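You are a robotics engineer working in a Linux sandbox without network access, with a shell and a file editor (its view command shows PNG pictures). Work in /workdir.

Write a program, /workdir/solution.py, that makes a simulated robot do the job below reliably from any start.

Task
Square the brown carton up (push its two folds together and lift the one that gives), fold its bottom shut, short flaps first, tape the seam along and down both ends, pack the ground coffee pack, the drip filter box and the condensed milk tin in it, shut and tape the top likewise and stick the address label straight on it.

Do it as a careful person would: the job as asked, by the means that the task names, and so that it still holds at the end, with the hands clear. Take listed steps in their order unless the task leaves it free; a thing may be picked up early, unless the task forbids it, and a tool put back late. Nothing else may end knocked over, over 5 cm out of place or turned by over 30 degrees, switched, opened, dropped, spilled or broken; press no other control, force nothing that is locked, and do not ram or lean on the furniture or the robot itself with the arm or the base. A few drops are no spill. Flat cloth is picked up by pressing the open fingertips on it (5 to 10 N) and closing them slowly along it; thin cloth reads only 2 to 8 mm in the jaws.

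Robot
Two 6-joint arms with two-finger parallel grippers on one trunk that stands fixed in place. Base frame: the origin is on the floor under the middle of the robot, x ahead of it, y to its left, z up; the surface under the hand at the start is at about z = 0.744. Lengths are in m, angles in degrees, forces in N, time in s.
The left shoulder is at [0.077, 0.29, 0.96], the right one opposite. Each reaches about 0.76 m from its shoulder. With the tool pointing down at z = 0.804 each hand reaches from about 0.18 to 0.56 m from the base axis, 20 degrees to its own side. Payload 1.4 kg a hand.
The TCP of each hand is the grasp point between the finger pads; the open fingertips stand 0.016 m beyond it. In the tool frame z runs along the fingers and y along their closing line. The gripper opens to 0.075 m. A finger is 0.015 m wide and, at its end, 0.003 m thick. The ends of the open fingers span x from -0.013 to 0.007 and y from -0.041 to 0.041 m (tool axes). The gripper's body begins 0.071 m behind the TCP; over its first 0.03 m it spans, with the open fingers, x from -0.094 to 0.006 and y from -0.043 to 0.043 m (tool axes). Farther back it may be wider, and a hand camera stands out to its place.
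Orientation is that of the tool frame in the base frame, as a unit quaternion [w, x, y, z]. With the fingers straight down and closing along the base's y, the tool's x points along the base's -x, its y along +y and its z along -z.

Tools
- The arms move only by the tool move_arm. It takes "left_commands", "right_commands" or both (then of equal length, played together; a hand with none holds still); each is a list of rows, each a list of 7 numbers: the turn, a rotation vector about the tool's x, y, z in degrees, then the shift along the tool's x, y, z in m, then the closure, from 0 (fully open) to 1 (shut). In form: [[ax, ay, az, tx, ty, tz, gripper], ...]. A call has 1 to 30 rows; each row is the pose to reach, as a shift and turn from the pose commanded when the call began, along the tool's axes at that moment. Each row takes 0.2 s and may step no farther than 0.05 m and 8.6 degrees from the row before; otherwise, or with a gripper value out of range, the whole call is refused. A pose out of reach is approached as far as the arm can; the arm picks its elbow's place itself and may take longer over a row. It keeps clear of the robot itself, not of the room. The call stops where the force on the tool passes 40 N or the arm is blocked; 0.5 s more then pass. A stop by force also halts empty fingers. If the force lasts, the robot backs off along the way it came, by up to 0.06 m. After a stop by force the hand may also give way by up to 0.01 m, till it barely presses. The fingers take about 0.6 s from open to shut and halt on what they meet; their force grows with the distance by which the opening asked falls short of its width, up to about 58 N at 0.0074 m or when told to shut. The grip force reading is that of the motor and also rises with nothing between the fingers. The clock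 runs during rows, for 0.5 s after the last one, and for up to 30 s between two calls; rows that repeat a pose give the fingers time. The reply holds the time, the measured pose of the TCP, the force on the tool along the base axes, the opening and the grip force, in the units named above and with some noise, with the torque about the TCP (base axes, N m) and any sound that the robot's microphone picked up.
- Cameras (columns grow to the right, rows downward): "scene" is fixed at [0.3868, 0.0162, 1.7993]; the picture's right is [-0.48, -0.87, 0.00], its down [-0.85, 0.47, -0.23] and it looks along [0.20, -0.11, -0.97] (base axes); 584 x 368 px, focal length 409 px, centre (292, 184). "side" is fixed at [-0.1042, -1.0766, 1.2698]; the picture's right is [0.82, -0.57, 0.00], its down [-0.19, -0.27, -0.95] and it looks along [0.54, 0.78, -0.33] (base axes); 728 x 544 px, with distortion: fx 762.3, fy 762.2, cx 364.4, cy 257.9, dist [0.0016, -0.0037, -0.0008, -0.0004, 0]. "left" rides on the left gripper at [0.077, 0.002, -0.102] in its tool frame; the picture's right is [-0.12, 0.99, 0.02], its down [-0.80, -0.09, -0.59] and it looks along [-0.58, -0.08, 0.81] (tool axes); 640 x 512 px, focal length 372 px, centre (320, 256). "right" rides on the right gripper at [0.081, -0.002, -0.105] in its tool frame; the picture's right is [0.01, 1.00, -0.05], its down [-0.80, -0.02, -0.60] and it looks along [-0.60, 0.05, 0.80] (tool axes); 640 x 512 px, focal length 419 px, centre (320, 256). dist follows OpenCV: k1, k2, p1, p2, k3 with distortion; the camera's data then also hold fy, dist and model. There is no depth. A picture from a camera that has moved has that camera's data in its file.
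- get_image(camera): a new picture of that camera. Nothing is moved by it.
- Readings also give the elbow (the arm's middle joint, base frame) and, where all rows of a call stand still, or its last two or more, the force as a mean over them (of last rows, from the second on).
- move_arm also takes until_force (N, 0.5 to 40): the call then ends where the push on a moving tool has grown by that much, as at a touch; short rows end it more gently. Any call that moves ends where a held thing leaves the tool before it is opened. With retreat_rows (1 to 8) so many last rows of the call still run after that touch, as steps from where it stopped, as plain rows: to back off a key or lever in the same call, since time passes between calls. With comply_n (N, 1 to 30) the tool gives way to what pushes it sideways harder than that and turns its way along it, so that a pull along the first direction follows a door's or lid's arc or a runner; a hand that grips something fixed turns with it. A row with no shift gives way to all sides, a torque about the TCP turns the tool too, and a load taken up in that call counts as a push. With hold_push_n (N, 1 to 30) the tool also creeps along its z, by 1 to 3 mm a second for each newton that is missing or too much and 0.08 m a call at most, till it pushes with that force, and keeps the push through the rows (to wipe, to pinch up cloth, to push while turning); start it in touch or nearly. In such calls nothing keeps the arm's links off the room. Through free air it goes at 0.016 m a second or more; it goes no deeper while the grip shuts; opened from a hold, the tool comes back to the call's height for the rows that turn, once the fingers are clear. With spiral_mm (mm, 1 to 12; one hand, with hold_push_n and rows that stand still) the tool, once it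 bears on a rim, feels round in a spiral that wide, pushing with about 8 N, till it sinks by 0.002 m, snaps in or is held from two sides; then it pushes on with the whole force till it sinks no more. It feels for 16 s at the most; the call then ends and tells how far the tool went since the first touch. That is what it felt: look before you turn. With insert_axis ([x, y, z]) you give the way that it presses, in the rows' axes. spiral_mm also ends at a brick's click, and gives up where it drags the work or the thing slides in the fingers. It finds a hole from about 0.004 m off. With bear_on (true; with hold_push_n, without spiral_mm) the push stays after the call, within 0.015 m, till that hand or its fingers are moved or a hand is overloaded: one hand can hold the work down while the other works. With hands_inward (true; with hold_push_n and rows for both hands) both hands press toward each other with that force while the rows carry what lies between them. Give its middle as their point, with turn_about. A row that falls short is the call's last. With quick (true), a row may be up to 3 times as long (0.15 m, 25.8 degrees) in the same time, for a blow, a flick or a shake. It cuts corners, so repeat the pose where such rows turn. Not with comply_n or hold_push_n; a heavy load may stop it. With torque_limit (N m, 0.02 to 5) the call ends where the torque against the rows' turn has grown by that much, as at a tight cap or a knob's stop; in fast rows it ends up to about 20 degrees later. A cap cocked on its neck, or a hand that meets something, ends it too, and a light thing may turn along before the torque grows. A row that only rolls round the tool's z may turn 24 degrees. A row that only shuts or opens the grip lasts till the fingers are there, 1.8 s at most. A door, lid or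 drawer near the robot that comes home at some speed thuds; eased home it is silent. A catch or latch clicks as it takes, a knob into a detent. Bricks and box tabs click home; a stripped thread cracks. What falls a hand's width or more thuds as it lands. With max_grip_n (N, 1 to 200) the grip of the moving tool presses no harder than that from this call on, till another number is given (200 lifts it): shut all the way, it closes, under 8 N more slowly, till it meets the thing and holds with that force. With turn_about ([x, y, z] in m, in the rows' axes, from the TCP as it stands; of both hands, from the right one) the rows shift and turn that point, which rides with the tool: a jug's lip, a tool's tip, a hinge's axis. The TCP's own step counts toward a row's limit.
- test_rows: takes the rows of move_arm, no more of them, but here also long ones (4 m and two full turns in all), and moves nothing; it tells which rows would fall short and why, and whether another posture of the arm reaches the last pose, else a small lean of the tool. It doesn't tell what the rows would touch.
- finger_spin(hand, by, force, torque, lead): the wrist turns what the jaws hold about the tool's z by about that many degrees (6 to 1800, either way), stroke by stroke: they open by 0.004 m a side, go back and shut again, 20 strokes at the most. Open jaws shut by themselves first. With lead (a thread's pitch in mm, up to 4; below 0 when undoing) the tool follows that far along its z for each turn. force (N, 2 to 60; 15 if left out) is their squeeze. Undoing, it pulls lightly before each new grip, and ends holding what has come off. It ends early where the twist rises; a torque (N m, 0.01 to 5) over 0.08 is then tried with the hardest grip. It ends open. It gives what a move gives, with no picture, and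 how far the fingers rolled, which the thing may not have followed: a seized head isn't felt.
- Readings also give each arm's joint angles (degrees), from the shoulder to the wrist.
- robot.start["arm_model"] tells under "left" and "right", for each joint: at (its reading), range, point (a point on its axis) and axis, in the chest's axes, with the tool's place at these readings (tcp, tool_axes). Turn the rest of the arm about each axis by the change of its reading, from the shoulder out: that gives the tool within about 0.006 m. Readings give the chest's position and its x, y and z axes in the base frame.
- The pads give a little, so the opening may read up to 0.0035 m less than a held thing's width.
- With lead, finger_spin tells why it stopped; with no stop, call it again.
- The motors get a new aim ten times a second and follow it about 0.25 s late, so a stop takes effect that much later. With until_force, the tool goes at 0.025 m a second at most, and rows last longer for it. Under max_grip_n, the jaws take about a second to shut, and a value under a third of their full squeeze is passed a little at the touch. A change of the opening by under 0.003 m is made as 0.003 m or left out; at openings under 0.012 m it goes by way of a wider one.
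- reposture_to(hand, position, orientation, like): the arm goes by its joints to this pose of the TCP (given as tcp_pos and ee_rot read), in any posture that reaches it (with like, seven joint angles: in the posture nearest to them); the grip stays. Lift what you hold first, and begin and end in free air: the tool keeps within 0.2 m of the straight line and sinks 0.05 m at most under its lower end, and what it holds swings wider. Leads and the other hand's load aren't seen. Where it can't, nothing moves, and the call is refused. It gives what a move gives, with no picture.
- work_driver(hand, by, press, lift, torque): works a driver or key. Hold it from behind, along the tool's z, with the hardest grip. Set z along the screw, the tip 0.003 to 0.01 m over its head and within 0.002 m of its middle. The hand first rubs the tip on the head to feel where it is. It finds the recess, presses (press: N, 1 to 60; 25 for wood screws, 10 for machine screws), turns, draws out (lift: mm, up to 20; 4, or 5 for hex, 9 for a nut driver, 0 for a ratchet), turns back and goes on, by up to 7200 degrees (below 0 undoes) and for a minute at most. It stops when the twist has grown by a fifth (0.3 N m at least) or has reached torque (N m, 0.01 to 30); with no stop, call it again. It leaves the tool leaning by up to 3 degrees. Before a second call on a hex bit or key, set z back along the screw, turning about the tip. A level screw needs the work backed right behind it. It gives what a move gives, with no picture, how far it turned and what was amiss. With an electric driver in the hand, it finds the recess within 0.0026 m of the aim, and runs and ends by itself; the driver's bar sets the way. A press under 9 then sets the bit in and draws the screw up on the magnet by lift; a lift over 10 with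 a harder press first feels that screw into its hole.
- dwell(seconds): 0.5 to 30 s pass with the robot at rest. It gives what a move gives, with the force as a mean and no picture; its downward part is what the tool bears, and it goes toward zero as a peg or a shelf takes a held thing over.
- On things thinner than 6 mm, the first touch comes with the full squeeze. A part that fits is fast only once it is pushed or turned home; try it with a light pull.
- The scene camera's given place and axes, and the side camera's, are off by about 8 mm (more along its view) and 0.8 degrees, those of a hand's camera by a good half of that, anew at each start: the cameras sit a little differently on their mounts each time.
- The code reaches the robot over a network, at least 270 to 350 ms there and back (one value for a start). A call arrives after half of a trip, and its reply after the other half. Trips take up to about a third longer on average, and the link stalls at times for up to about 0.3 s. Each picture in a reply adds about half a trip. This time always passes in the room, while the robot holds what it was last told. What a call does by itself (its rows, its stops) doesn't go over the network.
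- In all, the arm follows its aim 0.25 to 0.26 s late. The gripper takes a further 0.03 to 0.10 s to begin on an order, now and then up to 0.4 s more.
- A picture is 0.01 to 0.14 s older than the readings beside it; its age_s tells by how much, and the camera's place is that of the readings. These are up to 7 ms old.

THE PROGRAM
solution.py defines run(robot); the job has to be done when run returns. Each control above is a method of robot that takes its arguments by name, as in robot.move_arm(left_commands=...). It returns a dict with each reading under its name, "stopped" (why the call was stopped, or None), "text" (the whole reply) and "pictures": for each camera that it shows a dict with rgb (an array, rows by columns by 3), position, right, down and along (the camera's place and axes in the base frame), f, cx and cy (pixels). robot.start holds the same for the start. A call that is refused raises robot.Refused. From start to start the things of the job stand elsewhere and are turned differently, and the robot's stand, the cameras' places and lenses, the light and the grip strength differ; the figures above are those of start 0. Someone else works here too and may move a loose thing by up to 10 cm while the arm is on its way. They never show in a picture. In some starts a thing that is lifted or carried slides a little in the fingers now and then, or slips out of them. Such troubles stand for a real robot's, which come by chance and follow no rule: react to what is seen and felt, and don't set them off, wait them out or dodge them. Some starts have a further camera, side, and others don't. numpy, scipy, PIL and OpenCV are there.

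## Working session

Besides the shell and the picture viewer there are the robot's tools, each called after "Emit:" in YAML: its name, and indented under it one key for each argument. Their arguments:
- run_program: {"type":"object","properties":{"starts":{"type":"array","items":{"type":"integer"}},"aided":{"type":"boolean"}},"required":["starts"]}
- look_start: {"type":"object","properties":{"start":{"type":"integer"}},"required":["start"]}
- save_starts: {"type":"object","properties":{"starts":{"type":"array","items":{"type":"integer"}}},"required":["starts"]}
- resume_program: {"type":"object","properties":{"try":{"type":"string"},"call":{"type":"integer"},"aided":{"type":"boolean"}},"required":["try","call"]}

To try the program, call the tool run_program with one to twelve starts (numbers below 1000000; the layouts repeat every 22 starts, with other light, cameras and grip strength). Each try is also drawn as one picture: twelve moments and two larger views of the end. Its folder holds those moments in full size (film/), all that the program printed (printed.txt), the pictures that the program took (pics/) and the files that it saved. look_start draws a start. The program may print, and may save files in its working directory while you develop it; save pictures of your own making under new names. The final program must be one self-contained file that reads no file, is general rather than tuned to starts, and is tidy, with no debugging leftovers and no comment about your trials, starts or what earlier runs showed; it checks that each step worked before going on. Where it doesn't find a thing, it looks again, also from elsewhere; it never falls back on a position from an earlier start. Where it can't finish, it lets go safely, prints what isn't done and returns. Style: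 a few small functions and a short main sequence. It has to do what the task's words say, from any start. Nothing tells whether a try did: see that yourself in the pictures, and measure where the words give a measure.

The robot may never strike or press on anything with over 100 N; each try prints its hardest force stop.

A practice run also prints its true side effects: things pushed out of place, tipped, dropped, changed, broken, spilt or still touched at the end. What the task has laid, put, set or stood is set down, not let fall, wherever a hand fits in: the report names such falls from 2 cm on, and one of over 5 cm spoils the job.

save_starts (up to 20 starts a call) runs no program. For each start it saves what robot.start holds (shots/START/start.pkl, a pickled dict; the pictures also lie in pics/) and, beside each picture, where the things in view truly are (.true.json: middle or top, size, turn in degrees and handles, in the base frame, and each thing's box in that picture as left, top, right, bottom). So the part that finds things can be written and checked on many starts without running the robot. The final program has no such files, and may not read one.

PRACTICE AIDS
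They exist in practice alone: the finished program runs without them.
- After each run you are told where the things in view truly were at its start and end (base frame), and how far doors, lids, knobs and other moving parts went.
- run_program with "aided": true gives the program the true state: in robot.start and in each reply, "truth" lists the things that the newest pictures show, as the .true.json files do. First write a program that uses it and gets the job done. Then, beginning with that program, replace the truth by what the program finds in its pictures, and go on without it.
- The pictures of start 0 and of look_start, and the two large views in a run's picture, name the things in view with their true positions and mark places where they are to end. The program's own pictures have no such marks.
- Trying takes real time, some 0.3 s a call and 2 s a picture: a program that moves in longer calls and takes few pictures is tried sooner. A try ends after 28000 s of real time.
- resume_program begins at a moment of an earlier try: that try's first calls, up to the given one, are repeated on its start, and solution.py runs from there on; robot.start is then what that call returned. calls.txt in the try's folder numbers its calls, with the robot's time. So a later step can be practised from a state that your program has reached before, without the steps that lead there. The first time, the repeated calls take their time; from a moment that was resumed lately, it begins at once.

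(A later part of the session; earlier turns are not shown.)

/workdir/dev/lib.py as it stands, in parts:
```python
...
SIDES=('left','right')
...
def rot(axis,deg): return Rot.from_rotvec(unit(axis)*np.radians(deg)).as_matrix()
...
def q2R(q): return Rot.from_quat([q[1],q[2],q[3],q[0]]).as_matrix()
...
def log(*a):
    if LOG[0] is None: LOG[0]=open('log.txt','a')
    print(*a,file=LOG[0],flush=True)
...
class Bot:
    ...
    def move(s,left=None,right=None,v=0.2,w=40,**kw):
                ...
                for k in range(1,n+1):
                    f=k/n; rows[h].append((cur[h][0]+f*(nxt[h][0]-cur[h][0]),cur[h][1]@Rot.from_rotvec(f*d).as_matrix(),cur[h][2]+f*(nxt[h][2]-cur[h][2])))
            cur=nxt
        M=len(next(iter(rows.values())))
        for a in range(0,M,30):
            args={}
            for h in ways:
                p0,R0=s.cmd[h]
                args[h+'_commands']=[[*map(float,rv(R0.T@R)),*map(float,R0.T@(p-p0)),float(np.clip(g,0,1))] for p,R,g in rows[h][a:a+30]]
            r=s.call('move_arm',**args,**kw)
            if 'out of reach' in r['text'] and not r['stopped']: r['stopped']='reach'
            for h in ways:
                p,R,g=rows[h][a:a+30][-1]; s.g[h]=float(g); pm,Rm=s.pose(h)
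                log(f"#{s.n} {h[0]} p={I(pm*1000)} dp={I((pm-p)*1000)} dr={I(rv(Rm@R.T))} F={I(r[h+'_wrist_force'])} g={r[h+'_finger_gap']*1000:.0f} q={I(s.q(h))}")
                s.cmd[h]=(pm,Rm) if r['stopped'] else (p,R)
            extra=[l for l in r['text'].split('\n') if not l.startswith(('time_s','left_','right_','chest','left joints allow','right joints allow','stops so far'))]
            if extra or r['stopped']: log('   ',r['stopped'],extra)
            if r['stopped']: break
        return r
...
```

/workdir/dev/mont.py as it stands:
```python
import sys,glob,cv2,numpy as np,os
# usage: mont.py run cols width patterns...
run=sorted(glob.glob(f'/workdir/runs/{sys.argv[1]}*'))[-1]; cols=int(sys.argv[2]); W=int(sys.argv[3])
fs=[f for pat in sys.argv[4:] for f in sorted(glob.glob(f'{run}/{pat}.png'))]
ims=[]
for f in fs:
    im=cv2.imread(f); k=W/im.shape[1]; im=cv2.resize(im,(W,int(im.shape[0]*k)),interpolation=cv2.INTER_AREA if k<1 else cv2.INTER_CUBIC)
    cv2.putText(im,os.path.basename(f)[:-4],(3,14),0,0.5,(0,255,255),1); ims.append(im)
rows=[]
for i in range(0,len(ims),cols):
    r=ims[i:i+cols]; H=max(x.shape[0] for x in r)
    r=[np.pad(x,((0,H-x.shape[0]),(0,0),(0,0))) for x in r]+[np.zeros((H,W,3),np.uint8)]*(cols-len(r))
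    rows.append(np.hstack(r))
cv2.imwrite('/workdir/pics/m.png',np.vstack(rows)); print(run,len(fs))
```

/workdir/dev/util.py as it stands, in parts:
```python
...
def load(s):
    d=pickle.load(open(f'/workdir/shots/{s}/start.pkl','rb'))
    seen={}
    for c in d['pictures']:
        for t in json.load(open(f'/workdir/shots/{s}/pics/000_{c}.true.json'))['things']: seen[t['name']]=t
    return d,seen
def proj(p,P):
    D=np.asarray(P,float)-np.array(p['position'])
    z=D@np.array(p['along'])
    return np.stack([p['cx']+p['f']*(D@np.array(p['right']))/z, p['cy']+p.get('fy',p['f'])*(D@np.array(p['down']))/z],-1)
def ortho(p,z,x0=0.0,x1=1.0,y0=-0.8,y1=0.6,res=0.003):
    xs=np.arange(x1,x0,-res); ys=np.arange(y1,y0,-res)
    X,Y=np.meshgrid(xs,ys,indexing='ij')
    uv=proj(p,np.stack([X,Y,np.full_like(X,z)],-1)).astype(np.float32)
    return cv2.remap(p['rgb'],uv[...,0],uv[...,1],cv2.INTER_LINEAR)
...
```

```bash
cd /workdir; ls runs; ls runs/008_start3 | head -80; head -40 runs/008_start3/log.txt; python3 dev/mont.py 008_start3 7 270 '*_cal_*'
```

```text
003_start0
004_start0
005_start10
006_start16
007_start3
008_start18
008_start3
008_start9
009_start3
002_cal_scene.pkl
002_cal_scene.png
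004_cal_left.pkl
004_cal_left.png
006_cal_left.pkl
006_cal_left.png
008_cal_left.pkl
008_cal_left.png
010_cal_left.pkl
010_cal_left.png
012_cal_left.pkl
012_cal_left.png
014_cal_left.pkl
014_cal_left.png
016_cal_left.pkl
016_cal_left.png
018_cal_left.pkl
018_cal_left.png
020_cal_left.pkl
020_cal_left.png
022_cal_left.pkl
022_cal_left.png
024_cal_left.pkl
024_cal_left.png
026_cal_left.pkl
026_cal_left.png
028_cal_left.pkl
028_cal_left.png
030_cal_left.pkl
030_cal_left.png
033_cal_right.pkl
033_cal_right.png
035_cal_right.pkl
035_cal_right.png
037_cal_right.pkl
037_cal_right.png
039_cal_right.pkl
039_cal_right.png
041_cal_right.pkl
041_cal_right.png
043_cal_right.pkl
043_cal_right.png
045_cal_right.pkl
045_cal_right.png
047_cal_right.pkl
047_cal_right.png
049_cal_right.pkl
049_cal_right.png
051_cal_right.pkl
051_cal_right.png
053_cal_right.pkl
053_cal_right.png
055_cal_right.pkl
055_cal_right.png
057_cal_right.pkl
057_cal_right.png
059_cal_right.pkl
059_cal_right.png
calls.txt
film
film.png
log.txt
pics
printed.txt
solution.py
#1 l p=299,408,1036 dp=4,-2,-3 dr=-1,0,0 F=2,1,2 g=0 q=-25,-9,100,70,89,0
#1 r p=295,-408,1039 dp=0,1,0 dr=0,0,-1 F=2,-1,3 g=0 q=-25,-10,100,70,90,1
#3 l p=373,84,905 dp=-2,0,1 dr=1,0,0 F=-4,0,0 g=0 q=22,30,88,60,50,-40
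fk [-0.01 -0.    0.06 -0.03 -0.03  0.08]
#5 l p=325,-3,890 dp=-8,2,-2 dr=0,1,-2 F=3,-2,1 g=0 q=47,16,109,28,78,-34
fk [-0.02  0.09 -0.01  0.04 -0.01  0.05]
#7 l p=326,-29,909 dp=1,-4,4 dr=-1,-1,-2 F=-3,3,0 g=0 q=51,22,96,39,83,-25
fk [ 0.   -0.02 -0.03  0.    0.06 -0.05]
#9 l p=308,15,948 dp=-3,-2,-1 dr=-1,1,0 F=2,-2,1 g=0 q=53,8,106,41,90,-38
fk [-0.03  0.06 -0.09  0.09  0.01 -0.05]
#11 l p=299,36,912 dp=0,1,-1 dr=1,-1,-1 F=-2,0,0 g=0 q=30,13,115,32,53,12
fk [-0.07 -0.05  0.1  -0.02  0.01  0.06]
#13 l p=302,-45,1008 dp=-3,0,2 dr=-1,-1,-2 F=-3,3,-2 g=0 q=40,26,75,66,62,50
fk [ 0.02 -0.03  0.03 -0.03 -0.01  0.01]
#15 l p=335,-43,979 dp=-3,3,0 dr=1,-1,-1 F=-4,1,0 g=0 q=35,32,75,63,55,55
fk [ 0.02 -0.06  0.    0.11  0.07  0.04]
#17 l p=360,-39,969 dp=0,1,0 dr=0,-2,-1 F=-6,2,-1 g=0 q=31,38,71,64,50,55
fk [ 0.04  0.02 -0.08  0.1   0.1  -0.04]
#19 l p=399,-31,913 dp=-3,0,1 dr=1,-1,-1 F=-1,0,1 g=0 q=24,51,70,59,34,64
fk [ 0.   -0.04  0.1  -0.13  0.01  0.07]
#21 l p=353,-36,944 dp=-5,-2,2 dr=-1,2,0 F=4,-2,0 g=0 q=29,34,87,48,42,64
fk [ 0.02 -0.07  0.06 -0.06  0.13  0.14]
#23 l p=284,-21,960 dp=-5,1,-1 dr=0,0,-2 F=3,-2,0 g=0 q=35,5,127,14,52,90
fk [ 0.03  0.08 -0.08  0.1  -0.02 -0.15]
#25 l p=324,-38,903 dp=-2,0,-3 dr=1,0,0 F=-2,0,1 g=0 q=32,21,126,-5,47,98
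fk [-0.01 -0.03 -0.02  0.05  0.11  0.08]
#27 l p=425,-43,1002 dp=0,-1,1 dr=0,-2,-1 F=-6,1,-2 g=0 q=25,42,64,66,41,102
fk [ 0.   -0.11  0.15 -0.13  0.01  0.07]
#29 l p=350,-40,917 dp=-3,-2,4 dr=0,1,0 F=2,-2,1 g=0 q=35,42,71,59,53,23
fk [-0.02 -0.04  0.   -0.03  0.02 -0.01]
#31 l p=302,408,1036 dp=7,-2,-3 dr=-1,-1,0 F=2,1,2 g=0 q=-25,-9,100,69,89,0
#32 r p=291,-249,971 dp=0,-3,0 dr=-2,-1,1 F=1,0,0 g=0 q=-15,1,116,69,56,26
fk [-0.02 -0.03 -0.02 -0.03  0.02  0.09]
#34 r p=298,-256,942 dp=-2,-1,-1 dr=-1,0,2 F=0,0,2 g=0 q=-23,4,126,59,47,37
fk [ 0.02 -0.   -0.02 -0.04  0.09  0.14]
#36 r p=407,-239,943 dp=5,1,3 dr=0,-2,1 F=-3,2,1 g=0 q=-13,30,92,75,51,73
fk [-0.06 -0.11  0.12 -0.12 -0.03  0.06]
#38 r p=336,-172,952 dp=-1,2,2 dr=1,0,1 F=3,-1,1 g=0 q=6,3,114,58,68,75
fk [-0.01 -0.02  0.   -0.01  0.05 -0.01]
#40 r p=351,-136,958 dp=2,3,2 dr=1,-1,1 F=-4,-2,-2 g=0 q=17,14,97,69,79,74
/workdir/runs/008_start3 29
```

View /workdir/pics/m.png

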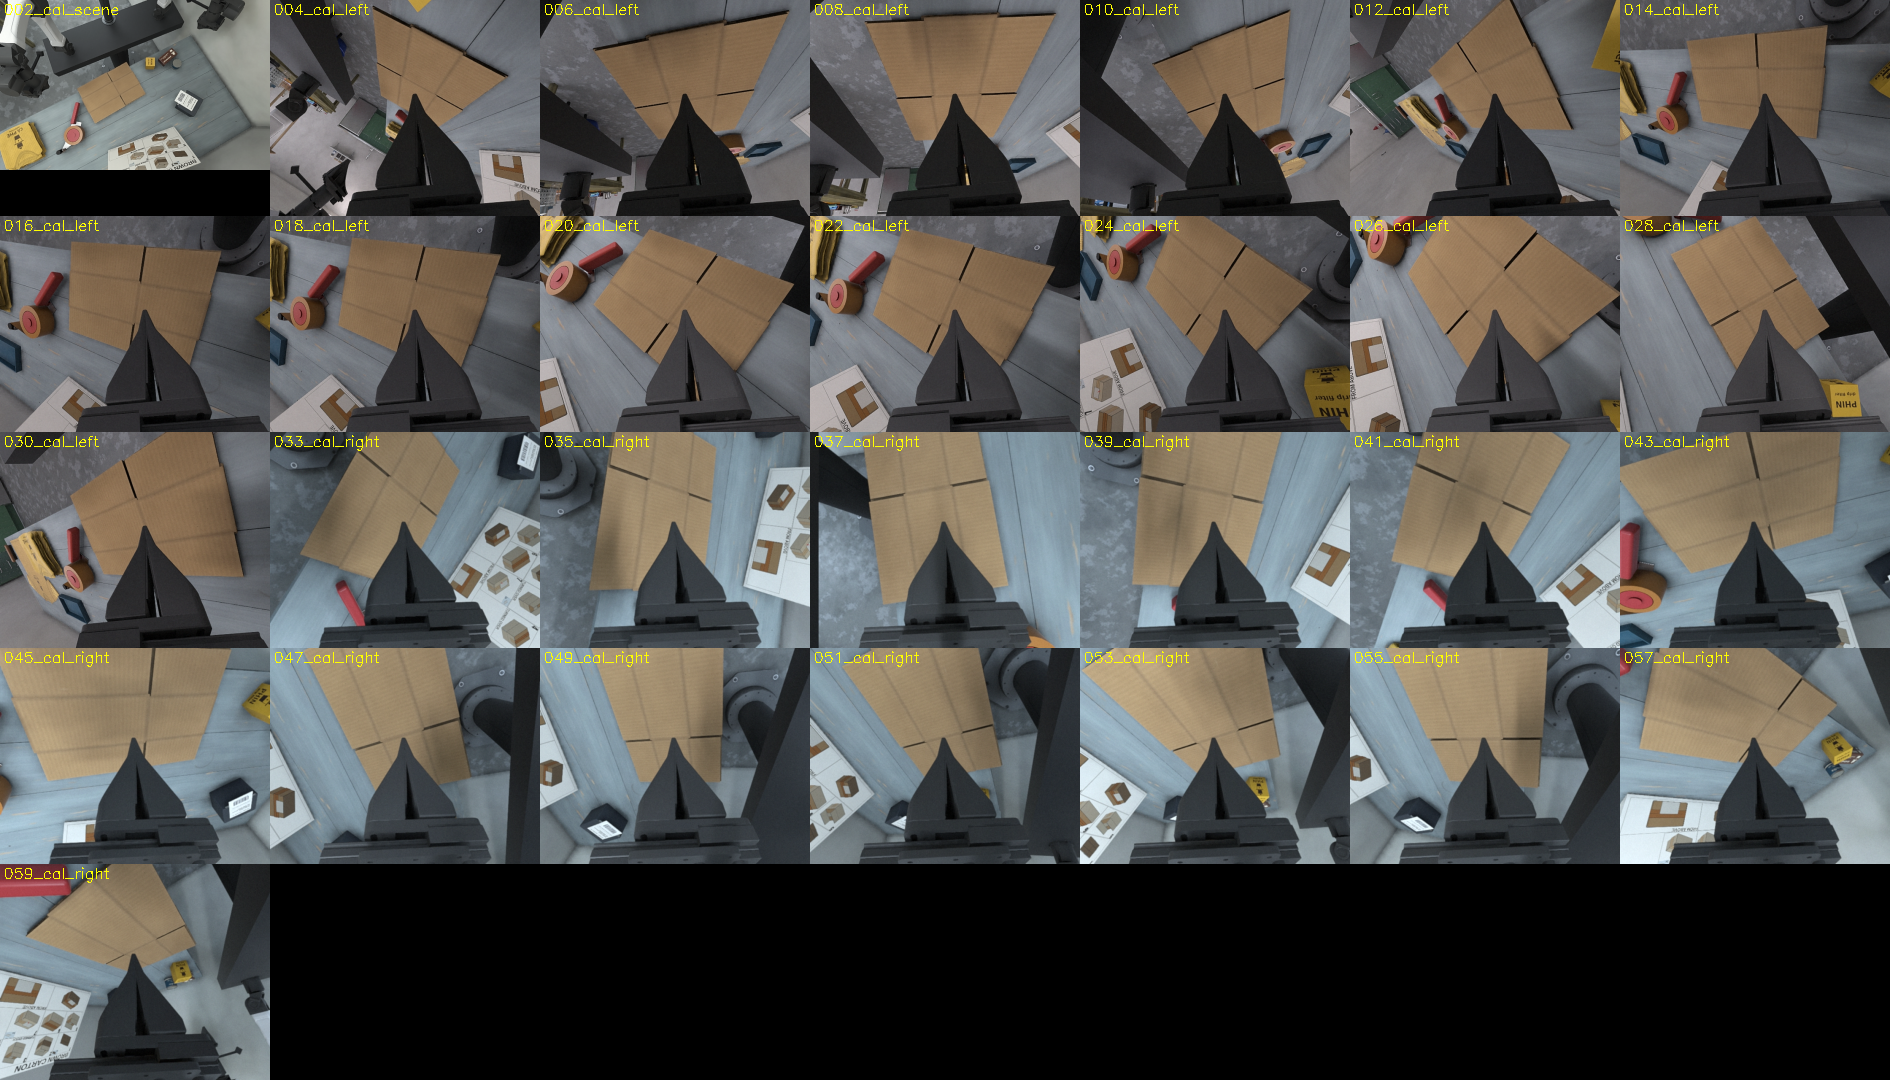

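View /workdir/pics/all_ortho.png

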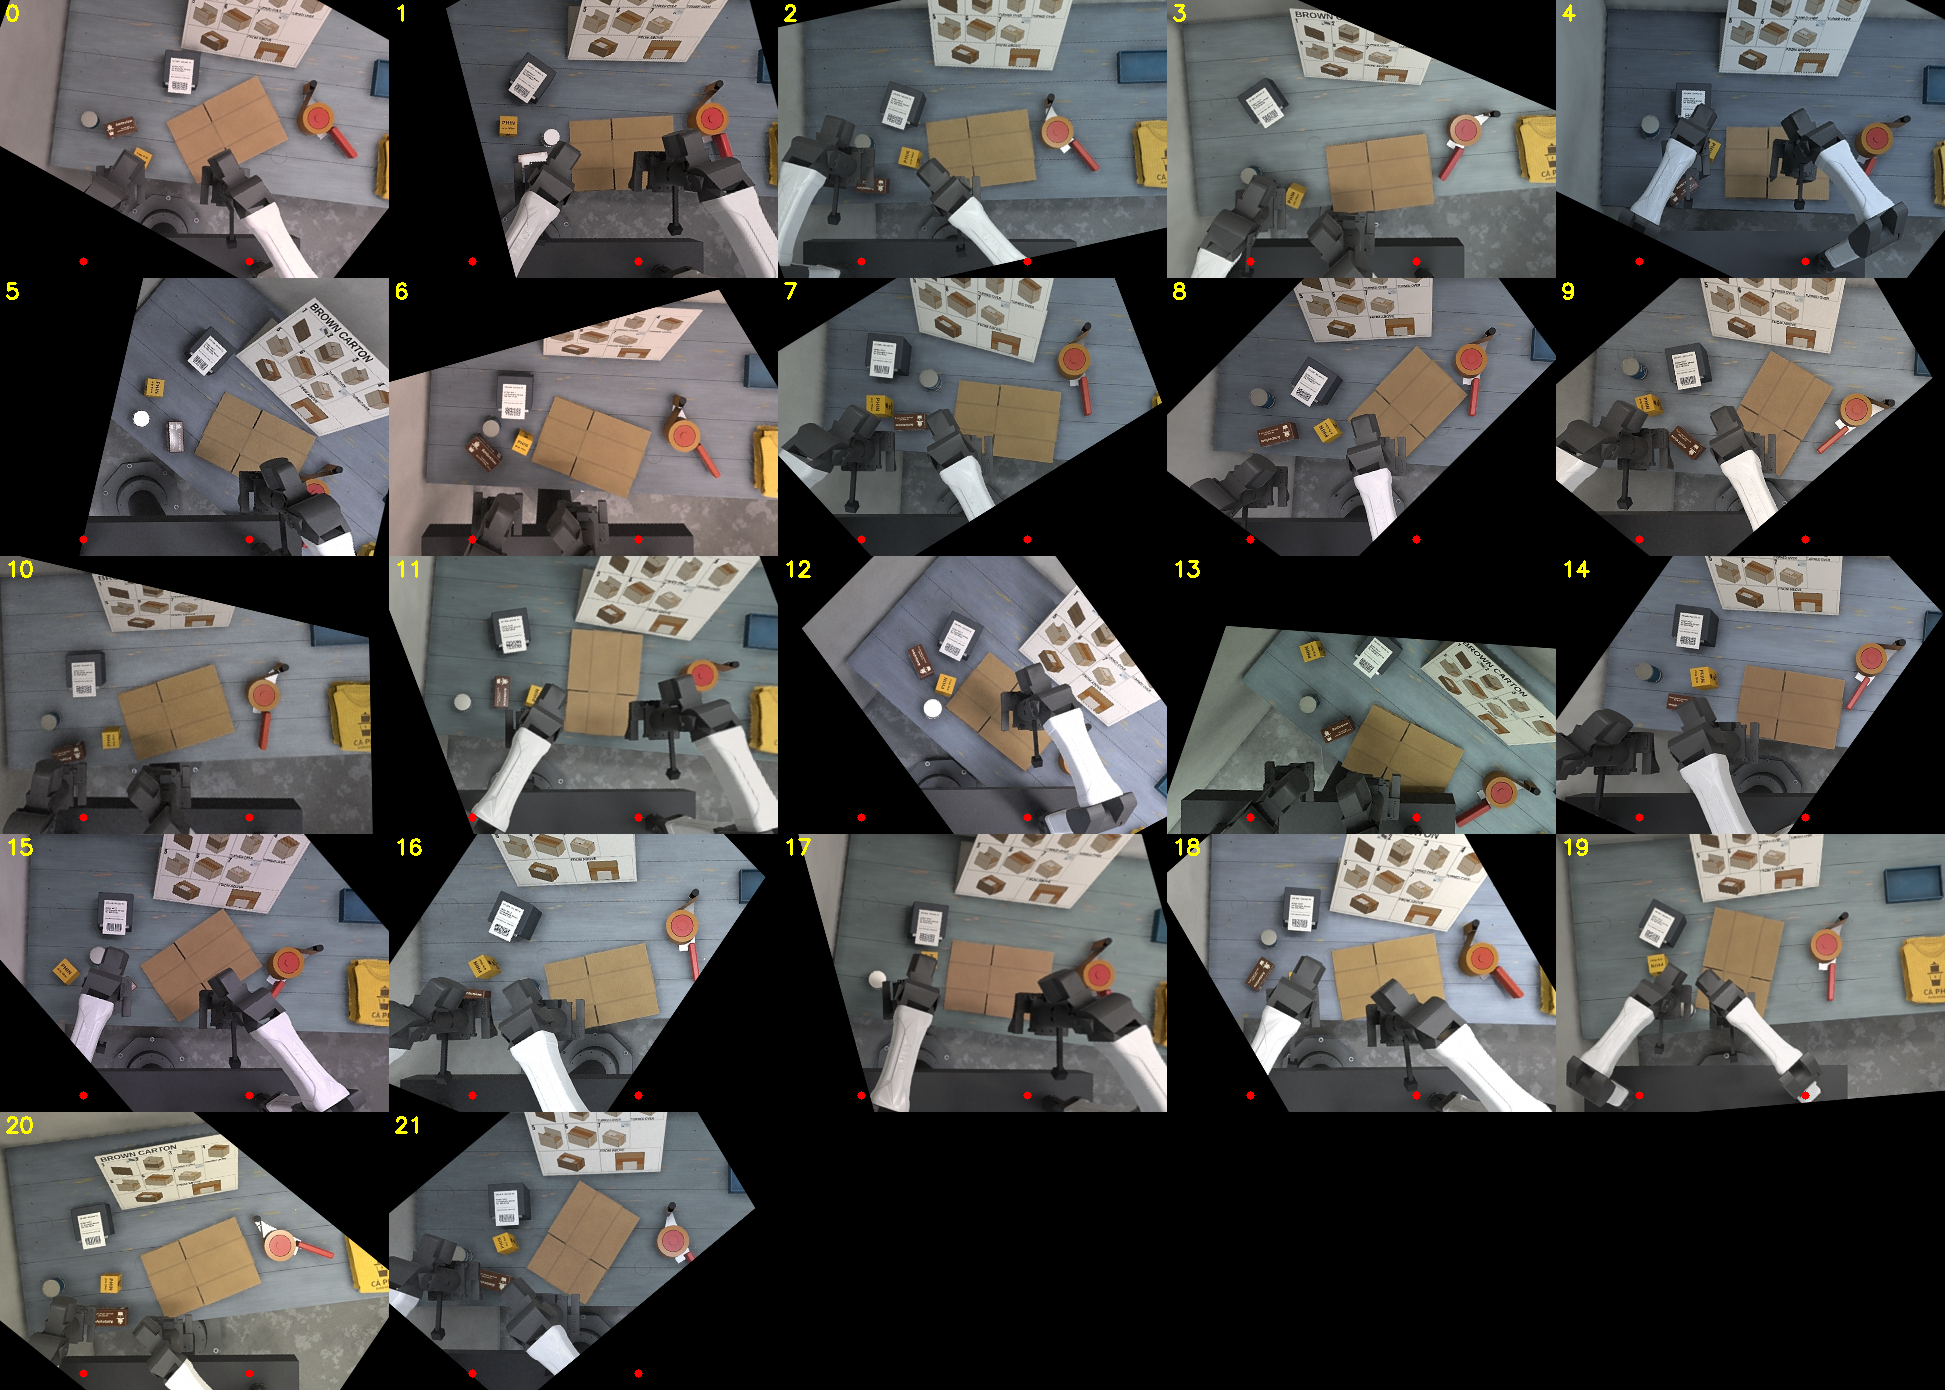

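```bash
cd /workdir; cat runs/008_start3/solution.py; cat > dev/tips.py <<'E'
import sys; sys.path.insert(0,'/workdir/dev')
from util import *; from lib import *
ims=[]
for s in range(22):
    d,T=load(s)
    for h in SIDES:
        p=d['pictures'][h]; R=q2R(d[h+'_ee_rot']); t=np.array(d[h+'_tcp_pos'])
        im=p['rgb'][...,::-1].copy(); row=[]
        for sg in(-1,1):
            u=proj(p,t+R@[-0.003,sg*0.039,0.016]); x,y=np.round(u).astype(int)
            c=cv2.resize(im[y-40:y+40,x-40:x+40],None,fx=1.5,fy=1.5); cv2.circle(c,(60,60),2,(0,255,0),-1); row.append(c)
        ims.append(np.hstack(row))
ims+=[ims[0]*0]*4
cv2.imwrite('/workdir/pics/m.png',np.vstack([np.hstack(ims[i:i+6]) for i in range(0,48,6)]))
E
python3 dev/tips.py
```

```text
import sys
sys.path.insert(0,'/workdir/dev')
from lib import *
PARK=np.array([-25,-10,100,70,90,0.])
def run(robot):
    b=Bot(robot)
    c=b.T['brown carton inside']; yaw=c['yaw']; C=np.array(c['top'])+rot(Z,yaw)@[0.075,0.045,-0.078]
    def goq(**qs): b.move(**{h:jpath(h,ik(h,*b.cmd[h]),q,1) for h,q in qs.items()})
    goq(left=PARK,right=PARK)
    b.pic('cal','scene')
    rng=np.random.default_rng(0)
    for h in SIDES:
        qs=[]
        while len(qs)<14:
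            R=rot(Z,rng.uniform(-100,100))@rot(Y,rng.uniform(-30,60))@rot(X,rng.uniform(-50,50))@DOWN
            p=C-R@unit([-0.45,0,0.89])*rng.uniform(0.32,0.45)-R@[0.08,0,-0.103]
            q=ik(h,p,R)
            if margin(q)>8 and p[2]>C[2]+0.14 and 0.25<p[0]<0.5 and -0.4<p[1]<0.15 and R[2,2]<-0.5 and (p+R@[0.09,0,-0.11])[0]>0.2 and 0.25<(p+R@[-0.05,0,-0.2])[0]<0.5: qs.append(q)
        cur=PARK
        while qs:
            cur=qs.pop(int(np.argmin([np.abs(q-cur).max() for q in qs])))
            goq(**{h:cur}); b.pic('cal',h); log('fk',np.round(ik(h,*b.pose(h))-b.q(h),2))
        goq(**{h:PARK})
```

View /workdir/pics/m.png

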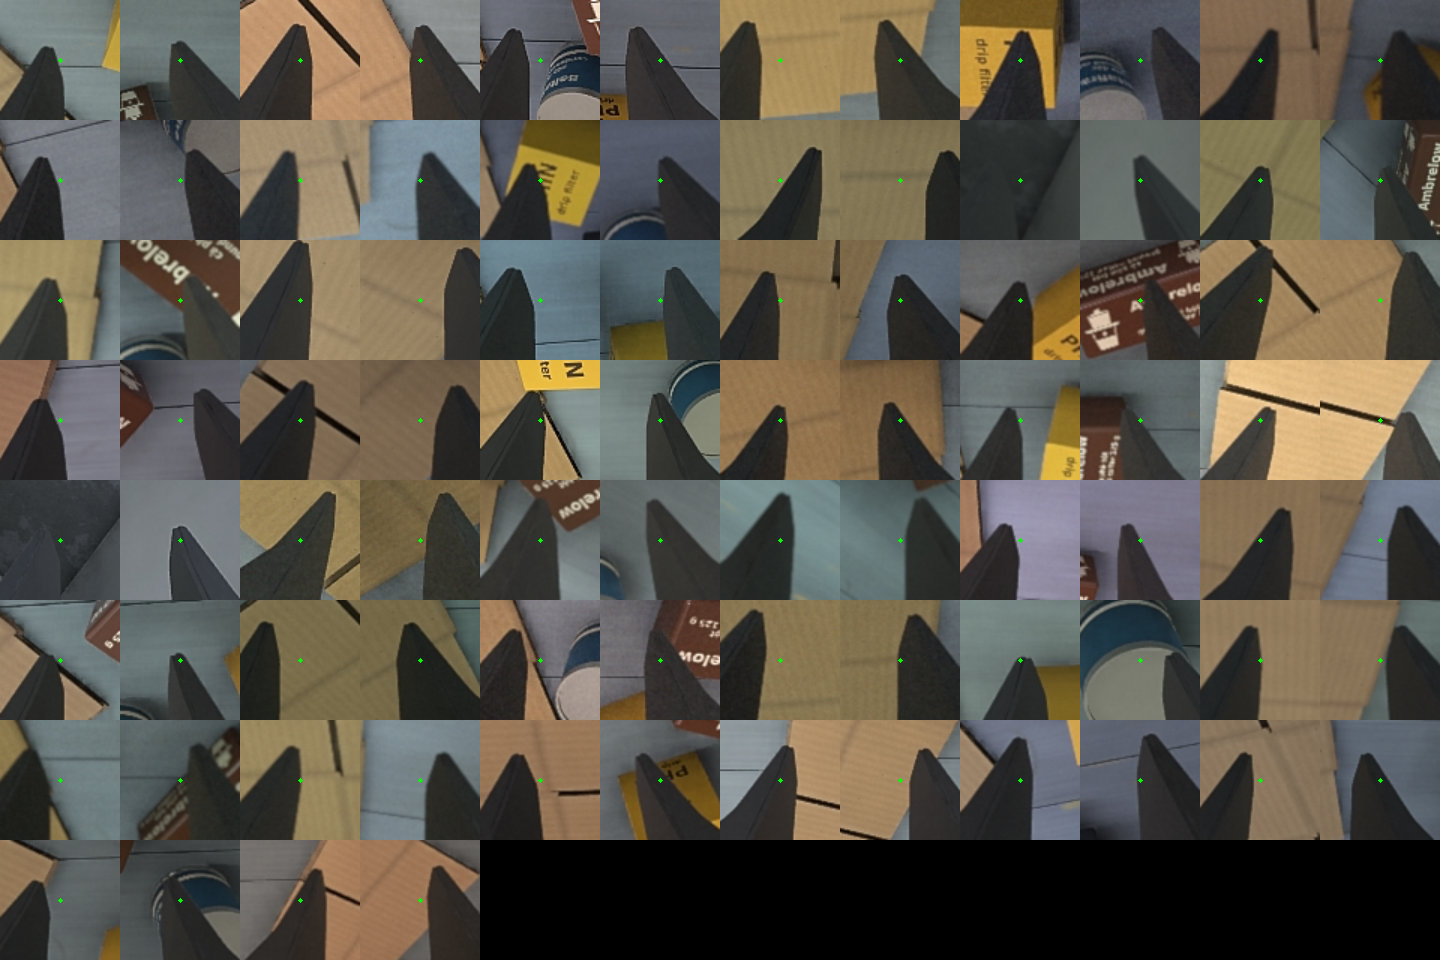

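```bash
cd /workdir; mkdir -p src; cat > src/a_geometry.py <<'E'
"""Erects a flat carton, tapes its bottom, packs it, tapes its top and labels it."""
import cv2
import numpy as np
from scipy import ndimage
from scipy.optimize import least_squares
from scipy.spatial.transform import Rotation

# ---------------------------------------------------------------- geometry

X, Y, Z = np.eye(3)
DOWN = np.diag([-1.0, 1.0, -1.0])


class Failed(Exception):
    """A step could not be done."""


def unit(v):
    return np.asarray(v, float) / np.linalg.norm(v)


def turn(vector):
    """Rotation matrix of a rotation vector in degrees."""
    return cv2.Rodrigues(np.radians(np.asarray(vector, float)))[0]


def turn_of(matrix):
    """Rotation vector, in degrees, of a rotation matrix."""
    return Rotation.from_matrix(matrix).as_rotvec(degrees=True)


def heading(v):
    return np.degrees(np.arctan2(v[1], v[0]))


def wrap(angle, period=360):
    return (angle + period / 2) % period - period / 2


def axes(z, x):
    """Orientation with the given z axis and its x axis as near to x as can be."""
    z = unit(z)
    x = unit(x - z * (z @ x))
    return np.stack([x, np.cross(z, x), z], 1)


class Pose:
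    """A rigid placement; `@` chains placements, a call maps points."""

    def __init__(self, p=(0, 0, 0), R=np.eye(3)):
        self.p, self.R = np.array(p, float), np.array(R, float)

    def __matmul__(self, other):
        return Pose(self(other.p), self.R @ other.R)

    def __call__(self, points):
        return np.asarray(points, float) @ self.R.T + self.p

    def __add__(self, shift):
        return Pose(self.p + shift, self.R)

    def inverse(self):
        return Pose(-self.p @ self.R, self.R.T)

    def toward(self, other, share):
        return Pose(self.p + share * (other.p - self.p), self.R @ turn(share * turn_of(self.R.T @ other.R)))

    def distance(self, other):
        """Metres and degrees between two poses."""
        return np.linalg.norm(other.p - self.p), np.linalg.norm(turn_of(self.R.T @ other.R))

    def nudged(self, x):
        """Shifted by x[:3] millimetres and turned by x[3:] degrees along its own axes."""
        return self @ Pose(x[:3] / 1000, turn(x[3:6]))


def level(x, y, z, yaw):
    return Pose((x, y, z), turn(yaw * Z))


E
cat > src/b_arm.py <<'E'
# ---------------------------------------------------------------- arms

JOINT_LOW = np.array([-148, -88, 18, -88, 2, -118])
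JOINT_HIGH = np.array([173, 118, 175, 88, 178, 118])
UPPER_ARM, FOREARM, WRIST = 0.264, np.array([0.245, 0, 0.06]), 0.074
HAND = np.array([0.044, 0, 0.1663])
OPENING, TIP = 0.075, 0.016
OPEN, SHUT = 0.0, 1.0


class Arm:
    """One arm. Poses are true ones: `error` maps them to and from what the motors read."""

    def __init__(self, robot, side):
        self.robot, self.side = robot, side
        self.sign = 1 if side == "right" else -1
        self.shoulder = np.array([0.06, -0.3 * self.sign, 0.96])
        self.error = np.zeros(17)  # joint offsets 6, sag 2, shift 3, camera mount 6
        self.note(robot.start)
        self.command = self.aim = self.reading
        self.home = self.joints(self.reading)
        self.grip = OPEN
        self.mount = self.reading.inverse() @ Picture(robot.start["pictures"][side]).pose

    def note(self, reply):
        w, *xyz = reply[self.side + "_ee_rot"]
        self.reading = Pose(reply[self.side + "_tcp_pos"], Rotation.from_quat([*xyz, w]).as_matrix())
        self.force = np.array(reply[self.side + "_wrist_force"])
        self.gap = reply[self.side + "_finger_gap"]

    def chain(self, q):
        """Tool pose, joint places and joint axes at joint angles q."""
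        s = self.sign
        R = turn(s * q[0] * Z)
        across, shoulder = R[:, 1], self.shoulder + 0.02 * R[:, 0]
        R = R @ turn(q[1] * Y)
        elbow = shoulder + UPPER_ARM * R[:, 2]
        R = R @ turn((q[2] - 90) * Y)
        pitch = elbow + R @ FOREARM
        R = R @ turn(q[3] * Y)
        wrist, yaw_axis = pitch + WRIST * R[:, 0], -s * R[:, 2]
        R = R @ turn(s * (90 - q[4]) * Z) @ turn(s * q[5] * X) @ turn(90 * Y)
        return (Pose(wrist + R @ HAND, R), np.array([self.shoulder, shoulder, elbow, pitch, wrist, wrist]),
                np.array([s * Z, across, across, across, yaw_axis, s * R[:, 2]]))

    def joints(self, pose):
        """Joint angles for a tool pose; beyond reach they leave their ranges."""
        wrist = pose(-HAND) - self.shoulder
        swing = heading(wrist)
        M = turn(-swing * Z) @ pose.R @ turn(-90 * Y)
        pitch = np.arctan2(-M[2, 0], M[0, 0])
        out, up = np.hypot(*wrist[:2]) - 0.02 - WRIST * np.cos(pitch), wrist[2] + WRIST * np.sin(pitch)
        fore = np.linalg.norm(FOREARM)
        cosine = (out ** 2 + up ** 2 - UPPER_ARM ** 2 - fore ** 2) / (2 * UPPER_ARM * fore)
        bend = np.arccos(np.clip(cosine, -1, 1)) - max(cosine - 1, 0)
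        lean = np.arctan2(out, up) - np.arctan2(fore * np.sin(bend), UPPER_ARM + fore * np.cos(bend))
        elbow = bend + np.arctan2(FOREARM[2], FOREARM[0])
        return np.degrees([np.radians(self.sign * swing), lean, elbow, pitch + np.pi / 2 - lean - elbow,
                           np.pi / 2 - self.sign * np.arcsin(np.clip(M[1, 0], -1, 1)),
                           self.sign * np.arctan2(-M[1, 2], M[1, 1])])

    def true_pose(self, q):
        """Where the tool is when the motors read q."""
        pose, places, directions = self.chain(q)
        centres = np.array([(places[1] + places[2]) / 2, (places[2] + places[3]) / 2,
                            places[4] - 0.05 * self.sign * directions[4], places[4] + 0.066 * pose.R[:, 2]])
        borne = np.triu(np.ones((4, 4))) * [14.4, 9.6, 4.6, 8.8]
        levers = borne @ centres - borne.sum(1)[:, None] * places[1:5]
        torques = levers[:, 0] * directions[1:5, 1] - levers[:, 1] * directions[1:5, 0]
        bent = q + self.error[:6] + np.r_[0, self.error[6:8].repeat(2) * torques, 0]
        shift = self.error[8:11] / 1000
        jacobian = np.r_[np.cross(directions, pose.p - places).T, directions.T]
        effort = np.degrees(np.linalg.norm(np.linalg.solve(jacobian + 1e-9 * np.eye(6), np.r_[shift, 0, 0, 0])))
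        return self.chain(bent)[0] + shift * (14 / max(effort, 14)) ** 2

    def solve(self, pose):
        """Motor angles that bring the tool to a true pose."""
        wanted = self.joints(pose)
        q = wanted
        for _ in range(4):
            q = np.clip(q, JOINT_LOW - 3, JOINT_HIGH + 3)
            q = q + wanted - self.joints(self.true_pose(q))
        return q

    def margin(self, *poses):
        """Degrees left to the nearest joint limit over these poses."""
        q = np.array([self.solve(pose) for pose in poses])
        return min((q - JOINT_LOW).min(), (JOINT_HIGH - q).min())

    @property
    def pose(self):
        return self.true_pose(self.joints(self.reading))

    def swing(self, q):
        """Poses along a straight line in joint space from the present aim to q."""
        start = self.joints(self.command)
        count = int(np.abs(q - start).max() / 20) + 1
        return [self.true_pose(start + (q - start) * (k + 1) / count) for k in range(count)]

    def camera_pose(self, picture):
        """True pose of the hand camera that took this picture."""
        q = self.joints(picture.told @ self.mount.inverse())
        return (self.true_pose(q) @ self.mount).nudged(self.error[11:])

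    def look(self):
        picture = Picture(self.robot.get_image(camera=self.side)["pictures"][self.side])
        picture.pose = self.camera_pose(picture)
        return picture

    def go(self, *steps, **options):
        return move({self: steps}, **options)


def plan_rows(ways, speed, spin):
    """Splits the arms' steps (poses, or closures of the grip) into rows of equal number."""
    now = {arm: (arm.aim, arm.grip) for arm in ways}
    rows = []
    for index in range(max(map(len, ways.values()))):
        goal, count = dict(now), 1
        for arm, steps in ways.items():
            step = steps[index] if index < len(steps) else now[arm][0]
            if isinstance(step, Pose):
                goal[arm] = (step, now[arm][1])
                metres, degrees = now[arm][0].distance(step)
                count = max(count, int(np.ceil(max(metres / speed, degrees / spin) / 0.2 - 1e-6)))
            else:
                goal[arm] = (now[arm][0], step)
        rows += [{arm: (now[arm][0].toward(goal[arm][0], (k + 1) / count), goal[arm][1]) for arm in ways}
                 for k in range(count)]
        now = goal
    return rows


def move(ways, speed=0.18, spin=36, **options):
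    """Moves arms through their steps together; tells whether they got to the end unstopped."""
    rows = plan_rows(ways, speed, spin)
    for first in range(0, len(rows), 30):
        batch, commands, ends = rows[first:first + 30], {}, {}
        for arm in ways:
            commands[arm.side + "_commands"], ends[arm] = [], arm.command
            for row in batch:
                wanted = arm.chain(np.clip(arm.solve(row[arm][0]), JOINT_LOW, JOINT_HIGH))[0]
                metres, degrees = ends[arm].distance(wanted)
                ends[arm] = ends[arm].toward(wanted, 1 / max(1, metres / 0.049, degrees / 8.4))
                step = arm.command.inverse() @ ends[arm]
                commands[arm.side + "_commands"].append(np.r_[turn_of(step.R), step.p, row[arm][1]].tolist())
        reply = arm.robot.move_arm(**commands, **options)
        stopped = bool(reply["stopped"]) or "out of reach" in reply["text"]
        for arm in ways:
            arm.note(reply)
            arm.grip = batch[-1][arm][1]
            arm.command, arm.aim = (arm.reading, arm.pose) if stopped else (ends[arm], batch[-1][arm][0])
        if stopped:
            return False
    return True


E
python3 - <<'E'
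import sys; sys.path.insert(0,'/workdir/dev')
from util import *
np.set_printoptions(precision=2,suppress=True,linewidth=200)
for s in range(22):
    d,T=load(s); p=d['pictures']['scene']; im=p['rgb'].astype(float)
    def col(P):
        u=np.round(proj(p,P)).astype(int)
        if not(2<u[0]<im.shape[1]-2 and 2<u[1]<im.shape[0]-2): return np.zeros(3)
        c=np.median(im[u[1]-2:u[1]+3,u[0]-2:u[0]+3].reshape(-1,3),0); return np.array([np.log(c[0]/c[2]),np.log(c[1]**2/c[0]/c[2])/2,c[1]/100])
    o=ortho(p,0.74,0.3,0.7,-0.5,0.3).reshape(-1,3).astype(float); o=o[o.min(1)>20]
    t=np.array([np.median(np.log(o[:,0]/o[:,2])),np.median(np.log(o[:,1]**2/o[:,0]/o[:,2])/2),0])
    print(s,np.array(p['position']),p['rgb'].shape[:2],int(p['f']),'tab',t[:2],'cart',col(T['brown carton back top flap']['centre'])-t)
E
```

```text
0 [0.39 0.02 1.8 ] (368, 584) 409 tab [ 0.06 -0.03] cart [0.51 0.02 1.31]
1 [0.36 0.21 1.74] (368, 584) 416 tab [ 0.03 -0.02] cart [0.56 0.06 1.16]Traceback (most recent call last):
  File "<stdin>", line 12, in <module>
KeyError: 'brown carton back top flap'
```

```bash
cd /workdir; cat >> dev/util.py <<'E'
def flat_truth(T):
    c=T['brown carton']; return np.array([*c['centre'][:2],c['foot_top_z'][0]]),c['yaw']
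E
python3 - <<'E'
import sys; sys.path.insert(0,'/workdir/dev')
from util import *
from lib import rot,Z
np.set_printoptions(precision=2,suppress=True,linewidth=200)
for s in range(22):
    d,T=load(s); p=d['pictures']['scene']; im=p['rgb'].astype(float)
    def col(P):
        u=np.round(proj(p,P)).astype(int)
        if not(2<u[0]<im.shape[1]-2 and 2<u[1]<im.shape[0]-2): return np.zeros(3)
        c=np.median(im[u[1]-2:u[1]+3,u[0]-2:u[0]+3].reshape(-1,3),0); return np.array([np.log(c[0]/c[2]),np.log(c[1]**2/c[0]/c[2])/2,c[1]/100])
    o=ortho(p,0.74,0.3,0.7,-0.5,0.3).reshape(-1,3).astype(float); o=o[o.min(1)>20]
    t=np.array([np.percentile(np.log(o[:,0]/o[:,2]),25),np.median(np.log(o[:,1]**2/o[:,0]/o[:,2])/2),0])
    O,yaw=flat_truth(T)
    print(s,np.array(p['position']),p['rgb'].shape[:2],int(p['f']),'tab',t[:2],'cart',col(O+rot(Z,yaw)@[0.1,0.1,0.01])-t,'drip',col(np.array(T['drip filter box']['centre'])+[0,0.02,0.03])-t if 'drip filter box' in T else '')
E
```

```text
0 [0.39 0.02 1.8 ] (368, 584) 409 tab [-0.02 -0.03] cart [0.58 0.01 1.3 ] drip [ 0.09 -0.02  0.76]
1 [0.36 0.21 1.74] (368, 584) 416 tab [-0.09 -0.02] cart [0.69 0.08 1.16] drip [1.32 0.31 1.26]
2 [ 0.32 -0.11  1.8 ] (368, 584) 403 tab [-0.2   0.03] cart [0.66 0.07 1.24] drip [1.38 0.36 1.44]
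3 [ 0.6  -0.1   1.76] (368, 584) 347 tab [-0.09  0.04] cart [0.58 0.03 1.36] drip [1.05 0.25 1.34]
4 [0.05 0.19 2.09] (368, 584) 505 tab [-0.32  0.01] cart [0.62 0.05 1.11] drip [ 0.11 -0.01  0.42]Traceback (most recent call last):
  File "<stdin>", line 13, in <module>
  File "/workdir/dev/util.py", line 34, in flat_truth
    c=T['brown carton']; return np.array([*c['centre'][:2],c['foot_top_z'][0]]),c['yaw']
      ~^^^^^^^^^^^^^^^^
KeyError: 'brown carton'
```

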